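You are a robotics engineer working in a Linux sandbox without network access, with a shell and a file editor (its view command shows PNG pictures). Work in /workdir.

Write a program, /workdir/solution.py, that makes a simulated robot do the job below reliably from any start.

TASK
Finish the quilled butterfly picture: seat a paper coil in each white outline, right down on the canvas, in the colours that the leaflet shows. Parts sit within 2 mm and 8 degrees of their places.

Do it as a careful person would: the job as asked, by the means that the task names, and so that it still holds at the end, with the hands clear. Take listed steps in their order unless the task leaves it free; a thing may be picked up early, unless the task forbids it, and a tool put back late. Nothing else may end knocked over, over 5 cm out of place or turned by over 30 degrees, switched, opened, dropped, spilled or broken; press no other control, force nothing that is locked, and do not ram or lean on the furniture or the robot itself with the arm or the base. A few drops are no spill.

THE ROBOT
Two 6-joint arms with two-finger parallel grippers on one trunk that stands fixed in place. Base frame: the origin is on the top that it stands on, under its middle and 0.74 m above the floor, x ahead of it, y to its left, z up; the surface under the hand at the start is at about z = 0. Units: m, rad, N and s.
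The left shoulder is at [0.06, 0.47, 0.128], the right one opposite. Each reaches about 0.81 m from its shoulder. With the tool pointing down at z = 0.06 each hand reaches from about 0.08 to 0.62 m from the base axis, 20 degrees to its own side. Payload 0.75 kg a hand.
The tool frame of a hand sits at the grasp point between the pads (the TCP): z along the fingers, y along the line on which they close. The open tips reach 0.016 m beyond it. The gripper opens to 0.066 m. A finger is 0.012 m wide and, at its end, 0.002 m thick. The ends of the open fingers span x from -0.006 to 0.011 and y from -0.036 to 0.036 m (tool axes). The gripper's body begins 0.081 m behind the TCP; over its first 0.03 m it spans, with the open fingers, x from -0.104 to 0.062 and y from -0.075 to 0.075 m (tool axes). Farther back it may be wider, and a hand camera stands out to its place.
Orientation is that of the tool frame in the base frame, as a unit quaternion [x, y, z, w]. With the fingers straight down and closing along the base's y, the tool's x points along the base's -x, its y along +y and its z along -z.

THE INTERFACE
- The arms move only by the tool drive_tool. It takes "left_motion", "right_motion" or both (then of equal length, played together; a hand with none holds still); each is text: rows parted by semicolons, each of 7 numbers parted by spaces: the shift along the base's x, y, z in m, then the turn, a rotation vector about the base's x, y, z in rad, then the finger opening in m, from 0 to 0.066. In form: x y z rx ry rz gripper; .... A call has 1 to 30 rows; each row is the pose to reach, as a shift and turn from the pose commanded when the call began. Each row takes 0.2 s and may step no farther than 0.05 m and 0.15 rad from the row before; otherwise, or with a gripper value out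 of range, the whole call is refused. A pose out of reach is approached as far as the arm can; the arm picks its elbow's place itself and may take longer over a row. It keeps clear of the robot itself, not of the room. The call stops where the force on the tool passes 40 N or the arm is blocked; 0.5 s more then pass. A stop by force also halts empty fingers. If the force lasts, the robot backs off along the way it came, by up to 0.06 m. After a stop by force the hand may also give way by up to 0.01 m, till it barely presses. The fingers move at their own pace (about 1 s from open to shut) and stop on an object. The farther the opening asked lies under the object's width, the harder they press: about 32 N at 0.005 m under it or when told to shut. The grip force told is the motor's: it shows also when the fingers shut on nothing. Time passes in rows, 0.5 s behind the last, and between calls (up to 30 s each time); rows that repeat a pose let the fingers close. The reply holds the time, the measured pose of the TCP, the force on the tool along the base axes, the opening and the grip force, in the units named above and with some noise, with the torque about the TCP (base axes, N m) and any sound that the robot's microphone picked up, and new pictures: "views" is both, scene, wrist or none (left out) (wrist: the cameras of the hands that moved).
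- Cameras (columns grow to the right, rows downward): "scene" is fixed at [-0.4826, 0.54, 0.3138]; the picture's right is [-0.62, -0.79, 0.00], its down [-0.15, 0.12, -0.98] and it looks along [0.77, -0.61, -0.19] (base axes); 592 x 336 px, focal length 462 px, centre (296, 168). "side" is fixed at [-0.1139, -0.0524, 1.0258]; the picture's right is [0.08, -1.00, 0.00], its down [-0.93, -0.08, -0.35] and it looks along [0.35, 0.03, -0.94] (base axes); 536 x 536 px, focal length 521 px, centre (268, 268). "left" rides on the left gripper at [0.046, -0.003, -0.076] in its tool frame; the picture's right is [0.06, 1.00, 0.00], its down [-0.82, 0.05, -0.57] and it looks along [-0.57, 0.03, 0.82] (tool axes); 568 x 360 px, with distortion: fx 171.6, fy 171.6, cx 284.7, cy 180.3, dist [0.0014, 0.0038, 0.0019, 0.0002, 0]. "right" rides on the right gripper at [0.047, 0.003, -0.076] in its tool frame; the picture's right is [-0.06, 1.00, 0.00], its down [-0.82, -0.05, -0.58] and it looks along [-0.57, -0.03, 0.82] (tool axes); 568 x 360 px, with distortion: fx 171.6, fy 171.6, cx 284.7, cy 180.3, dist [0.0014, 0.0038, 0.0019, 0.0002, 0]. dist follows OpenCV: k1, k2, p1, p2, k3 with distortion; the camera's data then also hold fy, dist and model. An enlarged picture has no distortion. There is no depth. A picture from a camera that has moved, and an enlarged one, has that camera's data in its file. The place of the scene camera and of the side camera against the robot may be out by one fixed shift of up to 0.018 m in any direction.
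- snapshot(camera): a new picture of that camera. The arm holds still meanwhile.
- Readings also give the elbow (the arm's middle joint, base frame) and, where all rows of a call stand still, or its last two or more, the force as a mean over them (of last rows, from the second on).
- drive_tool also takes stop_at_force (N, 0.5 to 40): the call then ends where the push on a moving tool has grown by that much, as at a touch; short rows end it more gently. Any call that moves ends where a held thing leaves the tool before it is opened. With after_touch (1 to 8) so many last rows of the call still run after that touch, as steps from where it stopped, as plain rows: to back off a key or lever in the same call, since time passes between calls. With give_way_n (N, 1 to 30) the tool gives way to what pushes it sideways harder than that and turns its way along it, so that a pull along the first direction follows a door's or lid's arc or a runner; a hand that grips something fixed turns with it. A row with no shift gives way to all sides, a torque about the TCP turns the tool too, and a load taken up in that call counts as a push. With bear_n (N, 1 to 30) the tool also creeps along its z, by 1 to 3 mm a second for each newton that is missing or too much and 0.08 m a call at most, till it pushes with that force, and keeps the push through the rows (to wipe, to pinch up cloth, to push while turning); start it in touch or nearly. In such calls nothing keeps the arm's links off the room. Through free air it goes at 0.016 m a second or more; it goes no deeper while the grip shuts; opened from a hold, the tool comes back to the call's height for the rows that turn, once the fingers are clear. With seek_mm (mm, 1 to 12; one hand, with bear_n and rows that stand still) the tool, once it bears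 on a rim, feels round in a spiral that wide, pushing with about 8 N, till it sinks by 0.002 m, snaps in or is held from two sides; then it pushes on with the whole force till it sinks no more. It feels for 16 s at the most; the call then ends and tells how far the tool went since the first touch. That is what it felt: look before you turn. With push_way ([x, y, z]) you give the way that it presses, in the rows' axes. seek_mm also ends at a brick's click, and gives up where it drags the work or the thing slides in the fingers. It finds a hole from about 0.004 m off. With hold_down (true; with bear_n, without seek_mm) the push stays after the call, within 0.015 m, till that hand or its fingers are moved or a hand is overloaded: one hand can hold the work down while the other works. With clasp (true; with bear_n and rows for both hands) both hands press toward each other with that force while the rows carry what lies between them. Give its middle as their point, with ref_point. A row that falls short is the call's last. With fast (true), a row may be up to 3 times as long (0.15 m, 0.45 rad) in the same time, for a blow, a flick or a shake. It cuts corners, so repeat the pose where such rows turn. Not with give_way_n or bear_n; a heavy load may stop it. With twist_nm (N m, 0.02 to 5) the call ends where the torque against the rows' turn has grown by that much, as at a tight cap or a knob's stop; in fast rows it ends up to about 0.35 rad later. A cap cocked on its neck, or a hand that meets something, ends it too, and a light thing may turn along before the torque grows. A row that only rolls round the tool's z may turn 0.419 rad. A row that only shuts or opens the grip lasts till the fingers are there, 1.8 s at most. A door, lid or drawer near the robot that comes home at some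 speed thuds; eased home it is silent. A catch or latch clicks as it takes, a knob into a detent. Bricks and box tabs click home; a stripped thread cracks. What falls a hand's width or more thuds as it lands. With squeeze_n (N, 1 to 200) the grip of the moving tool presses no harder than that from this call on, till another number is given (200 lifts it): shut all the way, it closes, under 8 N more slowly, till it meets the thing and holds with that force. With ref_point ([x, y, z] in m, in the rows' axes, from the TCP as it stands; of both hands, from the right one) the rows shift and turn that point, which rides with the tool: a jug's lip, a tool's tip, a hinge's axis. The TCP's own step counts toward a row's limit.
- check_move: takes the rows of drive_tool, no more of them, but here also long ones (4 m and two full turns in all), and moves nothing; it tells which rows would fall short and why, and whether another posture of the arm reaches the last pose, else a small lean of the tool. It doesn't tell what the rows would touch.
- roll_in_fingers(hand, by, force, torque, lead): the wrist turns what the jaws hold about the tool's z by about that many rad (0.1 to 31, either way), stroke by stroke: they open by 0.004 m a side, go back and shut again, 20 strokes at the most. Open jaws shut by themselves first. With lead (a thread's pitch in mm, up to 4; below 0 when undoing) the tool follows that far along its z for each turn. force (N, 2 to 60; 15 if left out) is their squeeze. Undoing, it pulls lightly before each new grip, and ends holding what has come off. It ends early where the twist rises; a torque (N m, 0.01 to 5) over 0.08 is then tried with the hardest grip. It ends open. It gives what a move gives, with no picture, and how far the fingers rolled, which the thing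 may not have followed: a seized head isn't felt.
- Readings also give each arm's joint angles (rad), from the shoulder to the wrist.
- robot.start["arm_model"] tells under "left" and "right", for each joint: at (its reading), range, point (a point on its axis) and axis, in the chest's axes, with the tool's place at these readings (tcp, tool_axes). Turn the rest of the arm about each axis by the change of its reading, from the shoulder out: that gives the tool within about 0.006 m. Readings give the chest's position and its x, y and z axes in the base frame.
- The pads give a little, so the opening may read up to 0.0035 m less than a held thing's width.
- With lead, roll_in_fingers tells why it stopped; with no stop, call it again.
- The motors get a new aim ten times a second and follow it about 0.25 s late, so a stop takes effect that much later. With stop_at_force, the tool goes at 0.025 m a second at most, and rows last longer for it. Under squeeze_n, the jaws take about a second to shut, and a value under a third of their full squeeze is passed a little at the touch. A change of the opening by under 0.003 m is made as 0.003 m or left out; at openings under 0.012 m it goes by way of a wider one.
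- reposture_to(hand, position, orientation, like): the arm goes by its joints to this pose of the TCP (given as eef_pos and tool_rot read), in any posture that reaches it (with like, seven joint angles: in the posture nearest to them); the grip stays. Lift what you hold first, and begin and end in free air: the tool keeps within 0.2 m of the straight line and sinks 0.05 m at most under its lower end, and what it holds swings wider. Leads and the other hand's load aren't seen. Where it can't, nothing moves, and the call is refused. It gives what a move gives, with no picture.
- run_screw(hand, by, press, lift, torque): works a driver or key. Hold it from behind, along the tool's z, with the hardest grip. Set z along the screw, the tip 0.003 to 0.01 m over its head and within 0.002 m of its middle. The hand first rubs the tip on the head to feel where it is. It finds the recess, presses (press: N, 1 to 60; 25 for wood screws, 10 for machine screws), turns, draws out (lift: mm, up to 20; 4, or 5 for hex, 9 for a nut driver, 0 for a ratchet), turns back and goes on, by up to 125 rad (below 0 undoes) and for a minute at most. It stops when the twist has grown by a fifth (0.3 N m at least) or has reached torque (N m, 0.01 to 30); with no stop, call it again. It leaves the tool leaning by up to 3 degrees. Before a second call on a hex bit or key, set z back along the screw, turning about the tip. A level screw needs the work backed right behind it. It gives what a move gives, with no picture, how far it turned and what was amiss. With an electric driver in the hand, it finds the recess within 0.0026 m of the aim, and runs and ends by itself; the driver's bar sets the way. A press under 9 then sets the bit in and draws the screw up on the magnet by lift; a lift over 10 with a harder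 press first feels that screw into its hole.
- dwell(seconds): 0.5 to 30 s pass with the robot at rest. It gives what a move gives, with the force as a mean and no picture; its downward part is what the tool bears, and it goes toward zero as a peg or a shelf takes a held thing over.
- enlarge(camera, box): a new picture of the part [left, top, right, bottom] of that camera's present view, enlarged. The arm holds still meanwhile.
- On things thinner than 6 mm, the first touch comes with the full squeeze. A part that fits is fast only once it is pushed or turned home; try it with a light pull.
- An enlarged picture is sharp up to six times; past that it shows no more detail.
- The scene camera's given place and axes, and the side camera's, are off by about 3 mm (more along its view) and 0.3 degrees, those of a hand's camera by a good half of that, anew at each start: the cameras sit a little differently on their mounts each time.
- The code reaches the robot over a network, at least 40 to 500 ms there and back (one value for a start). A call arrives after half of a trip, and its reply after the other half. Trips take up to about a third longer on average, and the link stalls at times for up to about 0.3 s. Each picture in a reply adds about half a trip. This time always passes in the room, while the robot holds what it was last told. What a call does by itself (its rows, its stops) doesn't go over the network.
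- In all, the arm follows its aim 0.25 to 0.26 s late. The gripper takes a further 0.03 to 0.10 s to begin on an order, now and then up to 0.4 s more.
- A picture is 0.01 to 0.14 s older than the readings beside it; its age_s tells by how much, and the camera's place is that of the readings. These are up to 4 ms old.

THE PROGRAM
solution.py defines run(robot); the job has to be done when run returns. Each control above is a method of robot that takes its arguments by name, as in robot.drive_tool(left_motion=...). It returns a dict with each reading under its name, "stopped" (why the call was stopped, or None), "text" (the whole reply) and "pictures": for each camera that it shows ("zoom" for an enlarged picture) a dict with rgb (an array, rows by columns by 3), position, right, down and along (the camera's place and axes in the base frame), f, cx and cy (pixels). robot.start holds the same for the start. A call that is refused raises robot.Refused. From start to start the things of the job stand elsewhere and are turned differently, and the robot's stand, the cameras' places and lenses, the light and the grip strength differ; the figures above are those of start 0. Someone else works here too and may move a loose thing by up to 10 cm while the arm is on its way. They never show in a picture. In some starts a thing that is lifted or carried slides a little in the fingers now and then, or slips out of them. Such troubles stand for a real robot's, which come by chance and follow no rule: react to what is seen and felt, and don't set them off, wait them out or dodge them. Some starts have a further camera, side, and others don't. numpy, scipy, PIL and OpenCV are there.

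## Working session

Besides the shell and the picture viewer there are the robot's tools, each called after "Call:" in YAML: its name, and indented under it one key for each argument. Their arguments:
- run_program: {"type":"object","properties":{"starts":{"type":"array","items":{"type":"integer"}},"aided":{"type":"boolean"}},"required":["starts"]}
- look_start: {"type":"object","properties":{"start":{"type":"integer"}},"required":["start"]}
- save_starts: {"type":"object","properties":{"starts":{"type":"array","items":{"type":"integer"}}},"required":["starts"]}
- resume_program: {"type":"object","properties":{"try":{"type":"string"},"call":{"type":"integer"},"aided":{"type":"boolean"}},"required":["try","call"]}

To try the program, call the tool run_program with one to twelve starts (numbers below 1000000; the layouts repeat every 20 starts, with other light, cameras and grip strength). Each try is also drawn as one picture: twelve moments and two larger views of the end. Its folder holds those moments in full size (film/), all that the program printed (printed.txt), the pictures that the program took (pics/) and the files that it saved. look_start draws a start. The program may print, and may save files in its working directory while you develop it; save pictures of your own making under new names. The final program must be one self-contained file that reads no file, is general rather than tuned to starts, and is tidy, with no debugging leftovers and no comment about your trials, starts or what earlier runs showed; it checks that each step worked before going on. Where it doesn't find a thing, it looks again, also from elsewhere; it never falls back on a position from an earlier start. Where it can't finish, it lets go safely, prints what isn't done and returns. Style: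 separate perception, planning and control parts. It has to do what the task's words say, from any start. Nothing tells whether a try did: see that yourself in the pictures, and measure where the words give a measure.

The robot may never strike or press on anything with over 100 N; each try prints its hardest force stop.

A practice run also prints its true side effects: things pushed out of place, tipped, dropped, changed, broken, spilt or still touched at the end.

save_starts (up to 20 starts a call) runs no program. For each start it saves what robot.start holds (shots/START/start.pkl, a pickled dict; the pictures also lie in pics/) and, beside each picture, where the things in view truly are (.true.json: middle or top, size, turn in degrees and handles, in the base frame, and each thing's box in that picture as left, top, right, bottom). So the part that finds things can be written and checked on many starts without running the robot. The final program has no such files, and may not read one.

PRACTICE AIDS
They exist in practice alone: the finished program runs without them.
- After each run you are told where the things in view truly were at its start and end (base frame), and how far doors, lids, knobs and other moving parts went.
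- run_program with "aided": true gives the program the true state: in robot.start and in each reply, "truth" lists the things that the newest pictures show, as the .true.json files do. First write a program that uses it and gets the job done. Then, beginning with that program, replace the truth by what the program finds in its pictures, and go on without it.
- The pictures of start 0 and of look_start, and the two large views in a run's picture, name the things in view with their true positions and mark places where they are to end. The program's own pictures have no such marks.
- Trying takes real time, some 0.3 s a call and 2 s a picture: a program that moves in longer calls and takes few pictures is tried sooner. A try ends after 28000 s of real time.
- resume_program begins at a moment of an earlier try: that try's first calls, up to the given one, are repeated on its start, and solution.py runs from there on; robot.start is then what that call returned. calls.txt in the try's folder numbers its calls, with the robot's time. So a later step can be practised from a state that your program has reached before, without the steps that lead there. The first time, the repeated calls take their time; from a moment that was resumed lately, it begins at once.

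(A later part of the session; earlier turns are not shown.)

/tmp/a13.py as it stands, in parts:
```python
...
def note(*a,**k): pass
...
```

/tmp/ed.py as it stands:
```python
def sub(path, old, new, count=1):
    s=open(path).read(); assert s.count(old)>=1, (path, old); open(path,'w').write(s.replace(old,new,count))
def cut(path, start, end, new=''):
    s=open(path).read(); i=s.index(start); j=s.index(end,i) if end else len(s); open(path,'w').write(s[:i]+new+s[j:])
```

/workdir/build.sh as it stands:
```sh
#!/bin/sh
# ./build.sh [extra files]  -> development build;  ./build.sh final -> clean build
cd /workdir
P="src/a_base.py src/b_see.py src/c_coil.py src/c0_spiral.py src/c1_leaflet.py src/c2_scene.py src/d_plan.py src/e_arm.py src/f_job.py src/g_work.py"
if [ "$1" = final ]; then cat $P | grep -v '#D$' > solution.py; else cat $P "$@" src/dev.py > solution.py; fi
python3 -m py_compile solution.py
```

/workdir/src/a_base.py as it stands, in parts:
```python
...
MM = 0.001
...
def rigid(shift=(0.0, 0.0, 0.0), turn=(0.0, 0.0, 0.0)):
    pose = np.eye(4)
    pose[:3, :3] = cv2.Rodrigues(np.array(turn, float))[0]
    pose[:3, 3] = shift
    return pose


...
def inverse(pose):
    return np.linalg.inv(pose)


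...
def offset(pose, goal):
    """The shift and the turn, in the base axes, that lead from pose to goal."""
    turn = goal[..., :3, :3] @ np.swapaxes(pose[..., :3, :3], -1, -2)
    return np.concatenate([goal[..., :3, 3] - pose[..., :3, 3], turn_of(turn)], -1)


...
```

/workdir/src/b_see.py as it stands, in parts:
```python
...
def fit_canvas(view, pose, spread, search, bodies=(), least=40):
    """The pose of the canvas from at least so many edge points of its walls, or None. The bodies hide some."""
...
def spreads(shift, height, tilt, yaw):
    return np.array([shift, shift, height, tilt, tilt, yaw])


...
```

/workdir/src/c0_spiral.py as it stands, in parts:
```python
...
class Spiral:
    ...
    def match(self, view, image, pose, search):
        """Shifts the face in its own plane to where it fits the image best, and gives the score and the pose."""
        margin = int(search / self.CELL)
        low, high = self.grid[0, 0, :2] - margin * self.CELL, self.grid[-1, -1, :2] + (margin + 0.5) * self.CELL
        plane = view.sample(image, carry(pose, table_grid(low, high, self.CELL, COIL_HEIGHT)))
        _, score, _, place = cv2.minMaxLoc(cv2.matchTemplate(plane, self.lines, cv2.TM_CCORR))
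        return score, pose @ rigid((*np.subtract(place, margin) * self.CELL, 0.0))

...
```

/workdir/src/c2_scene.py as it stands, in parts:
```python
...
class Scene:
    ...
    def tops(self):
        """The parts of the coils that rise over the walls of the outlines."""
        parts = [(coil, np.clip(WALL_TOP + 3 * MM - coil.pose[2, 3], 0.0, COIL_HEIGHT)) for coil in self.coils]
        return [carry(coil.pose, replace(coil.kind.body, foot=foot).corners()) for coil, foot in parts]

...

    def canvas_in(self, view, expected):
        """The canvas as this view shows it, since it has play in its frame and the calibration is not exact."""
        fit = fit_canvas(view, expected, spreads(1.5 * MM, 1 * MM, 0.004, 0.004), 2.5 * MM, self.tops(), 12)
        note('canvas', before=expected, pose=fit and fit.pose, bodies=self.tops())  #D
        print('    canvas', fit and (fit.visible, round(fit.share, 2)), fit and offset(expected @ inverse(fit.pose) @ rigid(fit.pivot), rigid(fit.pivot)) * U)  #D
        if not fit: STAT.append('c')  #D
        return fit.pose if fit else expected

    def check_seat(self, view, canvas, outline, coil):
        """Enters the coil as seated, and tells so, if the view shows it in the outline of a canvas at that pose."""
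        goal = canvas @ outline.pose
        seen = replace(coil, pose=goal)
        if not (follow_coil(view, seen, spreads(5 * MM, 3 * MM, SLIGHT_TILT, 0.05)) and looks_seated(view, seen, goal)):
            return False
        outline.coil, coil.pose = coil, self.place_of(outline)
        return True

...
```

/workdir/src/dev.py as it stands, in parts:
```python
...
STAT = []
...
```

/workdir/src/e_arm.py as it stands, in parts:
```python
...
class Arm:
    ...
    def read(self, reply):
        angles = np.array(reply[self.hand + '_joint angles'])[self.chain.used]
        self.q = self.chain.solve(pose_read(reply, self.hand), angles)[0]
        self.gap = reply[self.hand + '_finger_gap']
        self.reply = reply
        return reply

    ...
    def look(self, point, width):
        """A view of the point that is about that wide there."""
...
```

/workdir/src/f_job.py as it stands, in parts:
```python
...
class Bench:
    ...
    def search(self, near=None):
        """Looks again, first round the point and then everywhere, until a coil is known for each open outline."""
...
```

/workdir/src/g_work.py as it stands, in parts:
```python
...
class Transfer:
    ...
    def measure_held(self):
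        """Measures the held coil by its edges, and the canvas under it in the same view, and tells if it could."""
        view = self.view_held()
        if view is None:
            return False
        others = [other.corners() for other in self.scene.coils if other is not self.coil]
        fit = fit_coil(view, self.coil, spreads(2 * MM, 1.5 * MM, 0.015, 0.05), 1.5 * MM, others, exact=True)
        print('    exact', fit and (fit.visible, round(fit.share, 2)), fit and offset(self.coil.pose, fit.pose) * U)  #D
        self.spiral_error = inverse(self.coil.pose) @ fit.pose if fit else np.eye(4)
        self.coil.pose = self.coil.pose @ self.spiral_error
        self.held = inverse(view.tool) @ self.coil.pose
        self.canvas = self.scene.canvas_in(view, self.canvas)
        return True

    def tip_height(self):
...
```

View /workdir/v/c840.png

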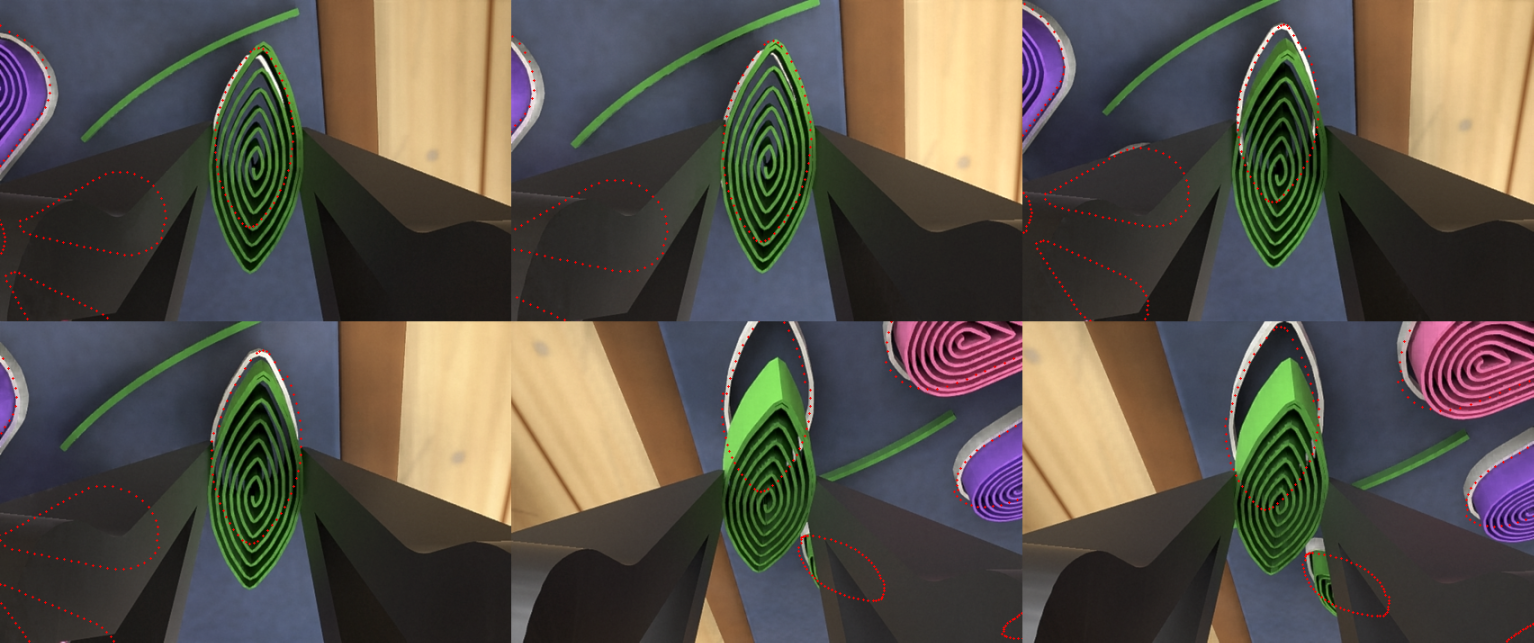

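```bash
cd /workdir; cat > /tmp/a15.py <<'EOF'
import glob,re,collections,numpy as np
from scipy.spatial.transform import Rotation as R
S=collections.defaultdict(list)
for f in sorted(glob.glob('runs/03[4-7]*/trace.txt')+glob.glob('runs/04[5-9]*/trace.txt')+glob.glob('runs/05[0-9]*/trace.txt')):
    for blk in open(f).read().split('===== ')[1:]:
        head=blk.split('\n')[0];m=re.match(r'\d+ (\w+) (\w+) (\w+) cost [\d.]+ (\w+) \[(.*?)\] \[(.*?)\]',head)
        if not m or m[4]=='None': continue
        g=np.array(m[6].split(),float);M=R.from_rotvec(np.radians(g[3:])).as_matrix();lean=round(float(np.arcsin(M[2,0])),2)
        att=blk.split('  -- ')[1:]
        if not att: continue
        a=att[0];c=a.split('hover')[0].count('canvas None');foot=re.search(r'foot (-?[\d.]+)',a)
        if foot: S[(m[2] if m[2]!='leaf' else 'leaf'+m[4],lean+0.0)].append((c,float(foot[1])>1.5,len(att)))
for k in sorted(S):
    v=np.array(S[k]);print(k,len(v),'canvas missing both',(v[:,0]==2).sum(),'first fails',v[:,1].sum(),'(with missing: %d)'%(v[v[:,0]==2,1].sum()),'mean attempts %.2f'%v[:,2].mean())
EOF
python3 /tmp/a15.py; grep -n "def hand_pose" -A6 src/a_base.py; grep -n "def fit_canvas" -A22 src/b_see.py
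```

```text
('leaf10', -0.4) 2 canvas missing both 0 first fails 0 (with missing: 0) mean attempts 1.00
('leaf10', -0.3) 8 canvas missing both 0 first fails 0 (with missing: 0) mean attempts 1.00
('leaf10', -0.15) 17 canvas missing both 0 first fails 3 (with missing: 0) mean attempts 1.24
('leaf10', 0.0) 39 canvas missing both 0 first fails 1 (with missing: 0) mean attempts 1.05
('leaf10', 0.15) 2 canvas missing both 0 first fails 0 (with missing: 0) mean attempts 1.00
('leaf10', 0.3) 14 canvas missing both 4 first fails 7 (with missing: 4) mean attempts 2.00
('leaf10', 0.4) 17 canvas missing both 7 first fails 2 (with missing: 1) mean attempts 1.24
('leaf10', 0.5) 9 canvas missing both 4 first fails 2 (with missing: 2) mean attempts 1.33
('leaf9', -0.3) 1 canvas missing both 0 first fails 0 (with missing: 0) mean attempts 1.00
('leaf9', 0.0) 88 canvas missing both 0 first fails 6 (with missing: 0) mean attempts 1.11
('leaf9', 0.15) 6 canvas missing both 0 first fails 1 (with missing: 0) mean attempts 1.17
('leaf9', 0.3) 8 canvas missing both 0 first fails 3 (with missing: 0) mean attempts 1.50
('petal', -0.5) 5 canvas missing both 0 first fails 0 (with missing: 0) mean attempts 1.00
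('petal', -0.4) 6 canvas missing both 0 first fails 1 (with missing: 0) mean attempts 1.17
('petal', -0.3) 10 canvas missing both 0 first fails 3 (with missing: 0) mean attempts 1.40
('petal', -0.15) 27 canvas missing both 0 first fails 4 (with missing: 0) mean attempts 1.19
('petal', 0.0) 479 canvas missing both 7 first fails 44 (with missing: 5) mean attempts 1.11
('petal', 0.15) 66 canvas missing both 0 first fails 12 (with missing: 0) mean attempts 1.27
('petal', 0.3) 5 canvas missing both 0 first fails 0 (with missing: 0) mean attempts 1.00
('petal', 0.4) 8 canvas missing both 1 first fails 1 (with missing: 0) mean attempts 1.12
('petal', 0.5) 3 canvas missing both 1 first fails 0 (with missing: 0) mean attempts 1.00
('round', -0.15) 5 canvas missing both 0 first fails 3 (with missing: 0) mean attempts 1.80
('round', 0.0) 82 canvas missing both 0 first fails 6 (with missing: 0) mean attempts 1.07
('round', 0.15) 14 canvas missing both 0 first fails 3 (with missing: 0) mean attempts 1.21
('round', 0.3) 1 canvas missing both 0 first fails 1 (with missing: 0) mean attempts 4.00
('wing', -0.4) 7 canvas missing both 0 first fails 0 (with missing: 0) mean attempts 1.00
('wing', -0.3) 4 canvas missing both 0 first fails 0 (with missing: 0) mean attempts 1.00
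('wing', -0.15) 19 canvas missing both 0 first fails 9 (with missing: 0) mean attempts 1.58
('wing', 0.0) 152 canvas missing both 0 first fails 10 (with missing: 0) mean attempts 1.07
('wing', 0.15) 3 canvas missing both 1 first fails 1 (with missing: 1) mean attempts 1.67
('wing', 0.3) 7 canvas missing both 0 first fails 0 (with missing: 0) mean attempts 1.00
('wing', 0.4) 6 canvas missing both 0 first fails 0 (with missing: 0) mean attempts 1.00
('wing', 0.5) 7 canvas missing both 4 first fails 0 (with missing: 0) mean attempts 1.00
332:def hand_pose(point, yaw, lean=0.0):
333-    """The tool at a point, fingers down and then leant about the line on which they close.
334-
335-    The hand camera looks toward the yaw, and a positive lean swings the fingertips that way too."""
336-    return planar(*point[:2], yaw, point[2]) @ rigid(turn=(0.0, np.pi - lean, 0.0))
188:def fit_canvas(view, pose, spread, search, bodies=(), least=40):
189-    """The pose of the canvas from at least so many edge points of its walls, or None. The bodies hide some."""
190-    channel = masked(view.rgb.min(2), view.fingers | view.shadow(bodies, 0.8 * MM))
191-    walls = carry(pose, at_height(WALLS.points, WALL_TOP))
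192-    shown = view.shows(walls)
193-    if shown.sum() < least:
194-        return None
195-    pivot = walls[shown].mean(0)
196-    fit = fit_edges(view, channel, WALLS, pose, pivot, spread, search, 10.0, 0.3 * MM)
197-    return fit if fit.matched >= least and fit.share > 0.55 else None
198-
199-
200-def canvas_colour(view, canvas):
201-    """The colour that the camera gives the canvas."""
202-    points = carry(canvas, table_grid(-0.45 * CANVAS_SIZE, 0.45 * CANVAS_SIZE, 5 * MM, CANVAS_TOP))
203-    return np.median(view.sample(np.float32(view.picture['rgb']), points).reshape(-1, 3)[view.shows(points)], 0)
204-
205-
206-def spreads(shift, height, tilt, yaw):
207-    return np.array([shift, shift, height, tilt, tilt, yaw])
208-
209-
210-class Calibration:
```

```bash
cd /workdir; python3 - <<'EOF'
exec(open('/tmp/ed.py').read())
p='src/c2_scene.py'
cut(p,"    def canvas_in(self","    def check_seat",
'''    def canvas_fit(self, view, expected):
        """The canvas as this view shows it, since it has play in its frame and the calibration is not exact."""
        fit = fit_canvas(view, expected, spreads(1.5 * MM, 1 * MM, 0.004, 0.004), 2.5 * MM, self.tops(), 12)
        note('canvas', before=expected, pose=fit and fit.pose, bodies=self.tops())  #D
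        print('    canvas', fit and (fit.visible, round(fit.share, 2)), fit and offset(expected @ inverse(fit.pose) @ rigid(fit.pivot), rigid(fit.pivot)) * U)  #D
        if not fit: STAT.append('c')  #D
        return fit

    def canvas_in(self, view, expected):
        fit = self.canvas_fit(view, expected)
        return fit.pose if fit else expected

''')
p='src/g_work.py'
sub(p,'''        self.canvas = self.scene.canvas_in(view, self.canvas)
        return True
''','''        self.measure_canvas(view)
        return True

    def measure_canvas(self, view):
        """Where the held coil hides its own outline, a wider view shows others."""
        fit = self.scene.canvas_fit(view, self.canvas)
        self.canvas = fit.pose if fit else self.scene.canvas_in(self.arm.look(self.coil.middle, 0.24), self.canvas)
''')
EOF
./build.sh
```

```text
(no output)
```

Call:
run_program:
  starts: [840000,841001,849009,850000,851001,852009]

```text
start 840000: the program ran to its end; ended at 468 s after 308 calls; force stops 0; side effects: none; picture: runs/054_start840000/film.png
truly, at the start (base frame, m): round coil middle [0.237, 0.167, 0.008], turned 118.0 degrees; petal coil middle [0.256, 0.286, 0.008], turned 100.0 degrees; petal coil middle [0.184, 0.288, 0.008], turned -119.0 degrees; petal coil middle [0.047, -0.233, 0.008], turned -14.0 degrees; petal coil middle [0.186, 0.165, 0.008], turned 78.0 degrees; petal coil middle [0.206, -0.303, 0.008], turned 108.0 degrees; petal coil middle [0.246, 0.226, 0.008], turned 13.0 degrees; leaf coil middle [0.321, -0.228, 0.008], turned 139.0 degrees; leaf coil middle [0.421, -0.365, 0.008], turned -98.0 degrees; wing coil middle [0.148, -0.245, 0.008], turned 134.0 degrees; wing coil middle [0.135, -0.35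, 0.008], turned 63.0 degrees; leaflet middle [0.531, -0.031, 0.133], turned -86.0 degrees; outlined canvas middle [0.23, -0.03, 0.011], turned -90.0 degrees; dye tub middle [0.66, 0.27, 0.027], turned -105.0 degrees; quilling class sign middle [0.63, 0.42, 0.036], turned -74.0 degrees
truly, at the end (base frame, m): round coil middle [0.252, 0.013, 0.025], turned 28.0 degrees; petal coil middle [0.273, -0.024, 0.025], turned -60.0 degrees; petal coil middle [0.273, 0.048, 0.025], turned 60.0 degrees; petal coil middle [0.231, -0.025, 0.025], turned -120.0 degrees; petal coil middle [0.231, 0.048, 0.025], turned 120.0 degrees; petal coil middle [0.21, 0.013, 0.025], turned -179.0 degrees; petal coil middle [0.294, 0.012, 0.025], turned 0.0 degrees; leaf coil middle [0.155, -0.005, 0.025], turned 79.0 degrees; leaf coil middle [0.178, -0.076, 0.025], turned 125.0 degrees; wing coil middle [0.266, -0.122, 0.025], turned -90.0 degrees; wing coil middle [0.283, -0.087, 0.025], turned 40.0 degrees; ribbon reel middle [0.575, -0.59, 0.011], turned -90.0 degrees; varnish tub middle [0.63, -0.49, 0.04], turned -90.0 degrees; quilling class sign middle [0.63, 0.42, 0.036], turned -74.0 degrees; dye tub middle [0.585, 0.605, 0.027], turned -60.0 degrees; dye tub middle [0.625, 0.55, 0.027], turned -100.0 degrees
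# | 49 r0 -1.1 | 69 p1 1.4 | 90 p2 -0.1 | 109 p4 0.1 | 128 p3 -0.3 | 149 l9 -0.5 | 171 p5 -0.6 | 190 w8 -0.7 | 210 w7 1.8 -1.4 | 237 p6 -0.7 | 257 l> | 274 l10 -0.7 | 295 || 308 calls

start 841001: the program ran to its end; ended at 406 s after 331 calls; force stops 0; side effects: none; picture: runs/054_start841001/film.png
truly, at the start (base frame, m): round coil middle [0.26, 0.214, 0.008], turned -163.0 degrees; petal coil middle [0.43, 0.324, 0.008], turned 156.0 degrees; petal coil middle [0.271, 0.338, 0.008], turned 109.0 degrees; petal coil middle [0.107, -0.221, 0.008], turned 42.0 degrees; petal coil middle [0.152, 0.255, 0.008], turned -92.0 degrees; petal coil middle [0.228, -0.362, 0.008], turned 21.0 degrees; petal coil middle [0.376, 0.205, 0.008], turned -134.0 degrees; leaf coil middle [0.245, -0.239, 0.008], turned -147.0 degrees; leaf coil middle [0.289, -0.361, 0.008], turned 85.0 degrees; wing coil middle [0.328, -0.207, 0.008], turned -174.0 degrees; wing coil middle [0.013, -0.241, 0.008], turned 10.0 degrees; leaflet middle [0.543, -0.092, 0.133], turned -87.0 degrees; outlined canvas middle [0.23, -0.03, 0.011], turned -90.0 degrees; dye tub middle [0.66, 0.27, 0.027], turned -105.0 degrees
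truly, at the end (base frame, m): round coil middle [0.252, 0.012, 0.025], turned 106.0 degrees; petal coil middle [0.21, 0.011, 0.025], turned -180.0 degrees; petal coil middle [0.273, 0.048, 0.025], turned 60.0 degrees; petal coil middle [0.294, 0.012, 0.025], turned 0.0 degrees; petal coil middle [0.274, -0.025, 0.025], turned -60.0 degrees; petal coil middle [0.232, 0.048, 0.025], turned 120.0 degrees; petal coil middle [0.232, -0.025, 0.025], turned -120.0 degrees; leaf coil middle [0.178, -0.076, 0.025], turned 125.0 degrees; leaf coil middle [0.155, -0.005, 0.025], turned 79.0 degrees; wing coil middle [0.283, -0.086, 0.025], turned 40.0 degrees; wing coil middle [0.266, -0.123, 0.025], turned -90.0 degrees; varnish tub middle [0.63, -0.49, 0.04], turned -90.0 degrees; ribbon reel middle [0.575, -0.59, 0.011], turned -90.0 degrees; quilling class sign middle [0.63, 0.42, 0.036], turned -74.0 degrees; dye tub middle [0.585, 0.605, 0.027], turned -60.0 degrees; ribbon reel middle [0.65, -0.39, 0.011], turned -90.0 degrees
# | 47 r0 -0.8 | 67 p5 -0.0 | 86 p6 4.4 0.2 | 113 p3 -0.2 | 133 p1 0.8 | 152 l9 -0.2 c | 172 w7 -0.3 | 194 p4 -0.2 | 213 p2 3.3 c -1.4 | 241 l> | 258 l10 c c c -1.4 | 280 w> | 298 w8 -0.1 | 318 || 331 calls

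start 849009: the program ran to its end; ended at 441 s after 344 calls; force stops 0; side effects: none; picture: runs/054_start849009/film.png
truly, at the start (base frame, m): round coil middle [0.128, 0.158, 0.008], turned -100.0 degrees; petal coil middle [0.376, 0.282, 0.008], turned 135.0 degrees; petal coil middle [0.307, 0.253, 0.008], turned 33.0 degrees; petal coil middle [0.184, -0.227, 0.008], turned 108.0 degrees; petal coil middle [0.236, 0.264, 0.008], turned -71.0 degrees; petal coil middle [0.222, -0.391, 0.008], turned 73.0 degrees; petal coil middle [0.346, 0.178, 0.008], turned 82.0 degrees; leaf coil middle [0.403, -0.191, 0.008], turned -137.0 degrees; leaf coil middle [0.317, -0.36, 0.008], turned 76.0 degrees; wing coil middle [0.345, -0.264, 0.008], turned 89.0 degrees; wing coil middle [0.003, -0.133, 0.008], turned 8.0 degrees; outlined canvas middle [0.23, -0.03, 0.011], turned -90.0 degrees; leaflet middle [0.575, -0.043, 0.133], turned -96.0 degrees; dye tub middle [0.66, 0.27, 0.027], turned -105.0 degrees; quilling class sign middle [0.63, 0.42, 0.036], turned -74.0 degrees; dye tub middle [0.585, 0.605, 0.027], turned -60.0 degrees
truly, at the end (base frame, m): round coil middle [0.252, 0.012, 0.025], turned 170.0 degrees; petal coil middle [0.231, 0.048, 0.025], turned 120.0 degrees; petal coil middle [0.273, 0.048, 0.025], turned 60.0 degrees; petal coil middle [0.231, -0.024, 0.025], turned -120.0 degrees; petal coil middle [0.273, -0.025, 0.025], turned -60.0 degrees; petal coil middle [0.21, 0.012, 0.025], turned -179.0 degrees; petal coil middle [0.294, 0.011, 0.025], turned 0.0 degrees; leaf coil middle [0.178, -0.077, 0.025], turned 125.0 degrees; leaf coil middle [0.155, -0.006, 0.025], turned 80.0 degrees; wing coil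 middle [0.283, -0.087, 0.025], turned 40.0 degrees; wing coil middle [0.267, -0.122, 0.025], turned -90.0 degrees; quilling class sign middle [0.63, 0.42, 0.036], turned -74.0 degrees; ribbon reel middle [0.575, -0.59, 0.011], turned -90.0 degrees; varnish tub middle [0.63, -0.49, 0.04], turned -90.0 degrees; dye tub middle [0.585, 0.605, 0.027], turned -60.0 degrees; dye tub middle [0.625, 0.55, 0.027], turned -100.0 degrees
# | 47 r0 2.1 -0.9 | 75 p4 0.0 | 94 p2 -0.1 | 113 p1 1.6 6.1 0.3 | 148 p3 0.2 | 167 l9 0.0 | 188 w7 -0.1 | 208 p5 0.4 | 228 p6 0.1 | 248 l> | 265 l10 c c -0.2 c | 291 w> | 311 w8 -0.2 | 330 || 344 calls

start 850000: the program ran to its end; ended at 511 s after 304 calls; force stops 0; side effects: none; picture: runs/054_start850000/film.png
truly, at the start (base frame, m): round coil middle [0.237, 0.167, 0.008], turned 118.0 degrees; petal coil middle [0.256, 0.286, 0.008], turned 100.0 degrees; petal coil middle [0.184, 0.288, 0.008], turned -119.0 degrees; petal coil middle [0.047, -0.233, 0.008], turned -14.0 degrees; petal coil middle [0.186, 0.165, 0.008], turned 78.0 degrees; petal coil middle [0.206, -0.303, 0.008], turned 108.0 degrees; petal coil middle [0.246, 0.226, 0.008], turned 13.0 degrees; leaf coil middle [0.321, -0.228, 0.008], turned 139.0 degrees; leaf coil middle [0.421, -0.365, 0.008], turned -98.0 degrees; wing coil middle [0.148, -0.245, 0.008], turned 134.0 degrees; wing coil middle [0.135, -0.35, 0.008], turned 63.0 degrees; outlined canvas middle [0.23, -0.03, 0.011], turned -90.0 degrees; leaflet middle [0.531, -0.031, 0.133], turned -86.0 degrees; dye tub middle [0.66, 0.27, 0.027], turned -105.0 degrees
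truly, at the end (base frame, m): round coil middle [0.252, 0.012, 0.025], turned 28.0 degrees; petal coil middle [0.273, -0.024, 0.025], turned -60.0 degrees; petal coil middle [0.273, 0.048, 0.025], turned 60.0 degrees; petal coil middle [0.231, -0.025, 0.025], turned -120.0 degrees; petal coil middle [0.232, 0.048, 0.025], turned 120.0 degrees; petal coil middle [0.211, 0.012, 0.025], turned -180.0 degrees; petal coil middle [0.295, 0.012, 0.025], turned 0.0 degrees; leaf coil middle [0.155, -0.005, 0.025], turned 80.0 degrees; leaf coil middle [0.178, -0.077, 0.025], turned 125.0 degrees; wing coil middle [0.266, -0.122, 0.025], turned -90.0 degrees; wing coil middle [0.283, -0.087, 0.025], turned 40.0 degrees; ribbon reel middle [0.575, -0.59, 0.011], turned -90.0 degrees; varnish tub middle [0.63, -0.49, 0.04], turned -90.0 degrees; quilling class sign middle [0.63, 0.42, 0.036], turned -74.0 degrees; dye tub middle [0.625, 0.55, 0.027], turned -100.0 degrees; ribbon reel middle [0.56, -0.66, 0.011], turned -90.0 degrees
# | 49 r0 -1.3 | 69 p1 -0.7 | 90 p2 0.3 | 109 p4 -0.1 | 128 p3 -0.3 | 149 l9 -0.7 | 171 p5 0.1 | 190 w8 -0.2 | 210 w7 LOST s | 214 w7 -0.1 | 233 p6 -0.5 | 253 l> | 270 l10 -0.6 | 291 || 304 calls

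start 851001: the program ran to its end; ended at 400 s after 319 calls; force stops 0; side effects: none; picture: runs/054_start851001/film.png
truly, at the start (base frame, m): round coil middle [0.26, 0.214, 0.008], turned -163.0 degrees; petal coil middle [0.43, 0.324, 0.008], turned 156.0 degrees; petal coil middle [0.271, 0.338, 0.008], turned 109.0 degrees; petal coil middle [0.107, -0.221, 0.008], turned 42.0 degrees; petal coil middle [0.152, 0.255, 0.008], turned -92.0 degrees; petal coil middle [0.228, -0.362, 0.008], turned 21.0 degrees; petal coil middle [0.376, 0.205, 0.008], turned -134.0 degrees; leaf coil middle [0.245, -0.239, 0.008], turned -147.0 degrees; leaf coil middle [0.289, -0.361, 0.008], turned 85.0 degrees; wing coil middle [0.328, -0.207, 0.008], turned -174.0 degrees; wing coil middle [0.013, -0.241, 0.008], turned 10.0 degrees; leaflet middle [0.543, -0.092, 0.133], turned -87.0 degrees; outlined canvas middle [0.23, -0.03, 0.011], turned -90.0 degrees
truly, at the end (base frame, m): round coil middle [0.252, 0.013, 0.025], turned 106.0 degrees; petal coil middle [0.21, 0.012, 0.025], turned -180.0 degrees; petal coil middle [0.272, 0.049, 0.025], turned 60.0 degrees; petal coil middle [0.23, -0.024, 0.025], turned -120.0 degrees; petal coil middle [0.273, -0.024, 0.025], turned -60.0 degrees; petal coil middle [0.231, 0.049, 0.025], turned 120.0 degrees; petal coil middle [0.293, 0.013, 0.025], turned 1.0 degrees; leaf coil middle [0.177, -0.076, 0.025], turned 125.0 degrees; leaf coil middle [0.155, -0.004, 0.025], turned 80.0 degrees; wing coil middle [0.282, -0.086, 0.025], turned 40.0 degrees; wing coil middle [0.265, -0.122, 0.025], turned -90.0 degrees; varnish tub middle [0.63, -0.49, 0.04], turned -90.0 degrees; ribbon reel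 middle [0.575, -0.59, 0.011], turned -90.0 degrees; quilling class sign middle [0.63, 0.42, 0.036], turned -74.0 degrees; dye tub middle [0.585, 0.605, 0.027], turned -60.0 degrees; dye tub middle [0.625, 0.55, 0.027], turned -100.0 degrees
# | 47 r0 -1.0 | 67 p5 0.5 | 86 p2 0.2 | 107 p3 0.2 | 126 p1 0.1 | 145 l9 -0.3 | 165 w7 -0.7 | 187 p4 -0.1 | 206 p6 -0.4 | 226 l> | 244 l10 c c -1.4 | 266 w> | 284 w8 -0.1 | 304 || 319 calls

start 852009: the program ran to its end; ended at 503 s after 370 calls; force stops 0; side effects: none; picture: runs/054_start852009/film.png
truly, at the start (base frame, m): round coil middle [0.128, 0.158, 0.008], turned -100.0 degrees; petal coil middle [0.376, 0.282, 0.008], turned 135.0 degrees; petal coil middle [0.307, 0.253, 0.008], turned 33.0 degrees; petal coil middle [0.184, -0.227, 0.008], turned 108.0 degrees; petal coil middle [0.236, 0.264, 0.008], turned -71.0 degrees; petal coil middle [0.222, -0.391, 0.008], turned 73.0 degrees; petal coil middle [0.346, 0.178, 0.008], turned 82.0 degrees; leaf coil middle [0.403, -0.191, 0.008], turned -137.0 degrees; leaf coil middle [0.317, -0.36, 0.008], turned 76.0 degrees; wing coil middle [0.345, -0.264, 0.008], turned 89.0 degrees; wing coil middle [0.003, -0.133, 0.008], turned 8.0 degrees; outlined canvas middle [0.23, -0.03, 0.011], turned -90.0 degrees; dye tub middle [0.66, 0.27, 0.027], turned -105.0 degrees; quilling class sign middle [0.63, 0.42, 0.036], turned -74.0 degrees; leaflet middle [0.575, -0.043, 0.133], turned -96.0 degrees; dye tub middle [0.625, 0.55, 0.027], turned -100.0 degrees
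truly, at the end (base frame, m): round coil middle [0.252, 0.012, 0.025], turned 170.0 degrees; petal coil middle [0.232, 0.048, 0.025], turned 120.0 degrees; petal coil middle [0.274, 0.048, 0.025], turned 60.0 degrees; petal coil middle [0.232, -0.024, 0.025], turned -120.0 degrees; petal coil middle [0.273, -0.024, 0.025], turned -60.0 degrees; petal coil middle [0.211, 0.013, 0.025], turned 180.0 degrees; petal coil middle [0.295, 0.011, 0.025], turned 0.0 degrees; leaf coil middle [0.179, -0.076, 0.025], turned 125.0 degrees; leaf coil middle [0.155, -0.005, 0.025], turned 80.0 degrees; wing coil middle [0.283, -0.087, 0.025], turned 40.0 degrees; wing coil middle [0.267, -0.123, 0.025], turned -90.0 degrees; quilling class sign middle [0.63, 0.42, 0.036], turned -74.0 degrees; ribbon reel middle [0.575, -0.59, 0.011], turned -90.0 degrees; dye tub middle [0.585, 0.605, 0.027], turned -60.0 degrees; varnish tub middle [0.63, -0.49, 0.04], turned -90.0 degrees; dye tub middle [0.625, 0.55, 0.027], turned -100.0 degrees
# | 47 r0 -1.0 | 67 p4 0.4 | 86 p2 0.1 | 105 p1 0.4 | 124 p3 0.1 | 143 l9 -0.6 | 164 w7 -0.1 | 184 p5 0.7 | 204 p6 0.1 | 224 l> | 241 l10 c 4.3 3.5 FAIL | 279 w> | 299 w8 -0.1 | 318 l> | 336 l10 -0.5 | 356 || 370 calls
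```

```bash
cd /workdir; R=runs/054_start852009; awk '/===== 241/,/===== 279/' $R/trace.txt | cut -c1-170; for R in runs/054_start841001 runs/054_start849009 runs/054_start851001; do echo $R; grep -A1 "canvas None" $R/trace.txt | grep -v spiral | head -12; done
```

```text
===== 241 left leaf green cost 0.65 10 [380.01 -51.2   -1.34   0.     0.    89.96] [   3.24    0.     25.26   -0.   -162.81   -0.  ]
    244 spiral 0.95 [-0.43  1.    2.68 -0.66  0.05 -0.07]
    246 spiral 0.95 [ 0.48  0.57  0.47 -0.63  0.06  0.06]
    stage [ -0.16   0.1  -16.1    0.08   0.18   0.27]
    down [-0.1  -0.08 -0.   -0.15  0.05  0.03]
    grip 0.0195 19.2
    250 spiral 0.94 [-0.41  0.11 -0.42 -0.62 -0.01  0.2 ]
  -- 251 [0. 0.]
    253 spiral 0.78 [ 0.01 -0.36  0.36 -1.41 -0.16 -0.34]
    253 spiral 0.78 False
    exact (37, 1.0) [ 0.07  0.25 -0.41  0.07 -0.03  0.32]
    canvas None None
    canvas (23, 1.0) [ 1.55  1.23  0.17 -0.01 -0.    0.03]
    256 spiral 0.82 [ 0.03 -0.46  0.59 -0.64 -0.33 -0.13]
    256 spiral 0.82 False
    exact (37, 1.0) [ 0.05  0.36 -0.48  0.01 -0.04  0.2 ]
    canvas (16, 1.0) [-0.47  0.84 -0.09 -0.    0.01  0.06]
    hover [  0.05  -0.38 -16.     0.73   0.4    0.06] tips 8.6
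    lower [-2.66 -1.56 10.59 -0.76  1.06 -0.14] [-0.6, 0.3, 2.8]
    lower [-3.09 -0.8   2.96 -0.75  1.56 -0.19] [-2.0, -1.1, 6.8]
    259 spiral 0.93 [-0.   -0.59 -0.15 -2.82  0.67  0.05]
    259 contact [-3.34 -0.89  2.3  -0.58  4.43  0.08] foot 4.3
  -- 260 [0. 0.]
    262 spiral 0.82 [-0.31 -0.44  0.17 -1.82  0.62 -0.23]
    262 spiral 0.82 False
    exact (38, 1.0) [ 0.01  0.32 -0.49  0.12 -0.09 -0.2 ]
    canvas (15, 1.0) [-0.14 -0.13  0.15 -0.   -0.01  0.02]
    264 spiral 0.85 [-0.03 -0.61  0.81 -0.81  0.19  0.3 ]
    264 spiral 0.85 False
    exact (38, 1.0) [-0.07  0.46 -0.57  0.1  -0.01 -0.4 ]
    canvas (16, 1.0) [ 0.13 -0.16 -0.35  0.    0.01 -0.  ]
    hover [ -1.56   1.13 -16.32   0.9   -0.4   -0.03] tips 9.7
    lower [-4.07 -2.08 13.32 -0.26  1.43 -0.03] [0.5, -1.8, 3.3]
    lower [-1.32  0.09  1.28 -0.38  1.61  0.07] [0.1, 0.4, 10.2]
    267 spiral 0.93 [ 0.13 -1.09  0.72 -3.2   0.55  0.57]
    267 contact [-1.97 -0.07  1.41 -0.36  4.75  0.25] foot 3.5
  -- 268 [-0.6  0. ]
    271 spiral 0.85 [-0.51  0.48  0.58  0.71  0.65  0.52]
    271 spiral 0.85 False
    lower [ 0.36 -0.25  6.85 -0.27 -0.42  0.13] [-0.2, -2.4, 3.5]
    lower [ 0.44 -0.51 -0.2  -0.39 -0.47  0.1 ] [-0.4, -2.8, 10.2]
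    277 spiral 0.93 [-0.28 -0.41  0.49  0.9   0.3   0.  ]
===== 279 right wing orange cost 5.14 None [  12.59 -132.36    0.44   -0.     -0.   -170.95] [ -4.55   0.88  22.34  13.39 140.51  -4.74]
runs/054_start841001
    canvas None None
--
    canvas None None
    canvas (24, 1.0) [ 0.02  0.16  1.41 -0.14  0.   -0.09]
--
    canvas None None
    canvas None None
--
    canvas None None
    canvas (24, 1.0) [ 1.67  0.62  0.21 -0.01 -0.    0.05]
runs/054_start849009
    canvas None None
    canvas (31, 1.0) [ 0.7   1.07 -0.25  0.03  0.01 -0.03]
--
    canvas None None
    canvas (23, 1.0) [ 0.71  0.22  0.39 -0.02  0.    0.05]
--
    canvas None None
runs/054_start851001
    canvas None None
    canvas (14, 1.0) [ 1.33  0.42  0.22 -0.01 -0.01  0.03]
--
    canvas None None
    canvas (15, 1.0) [-0.44  0.37  0.1  -0.01 -0.01  0.01]
```

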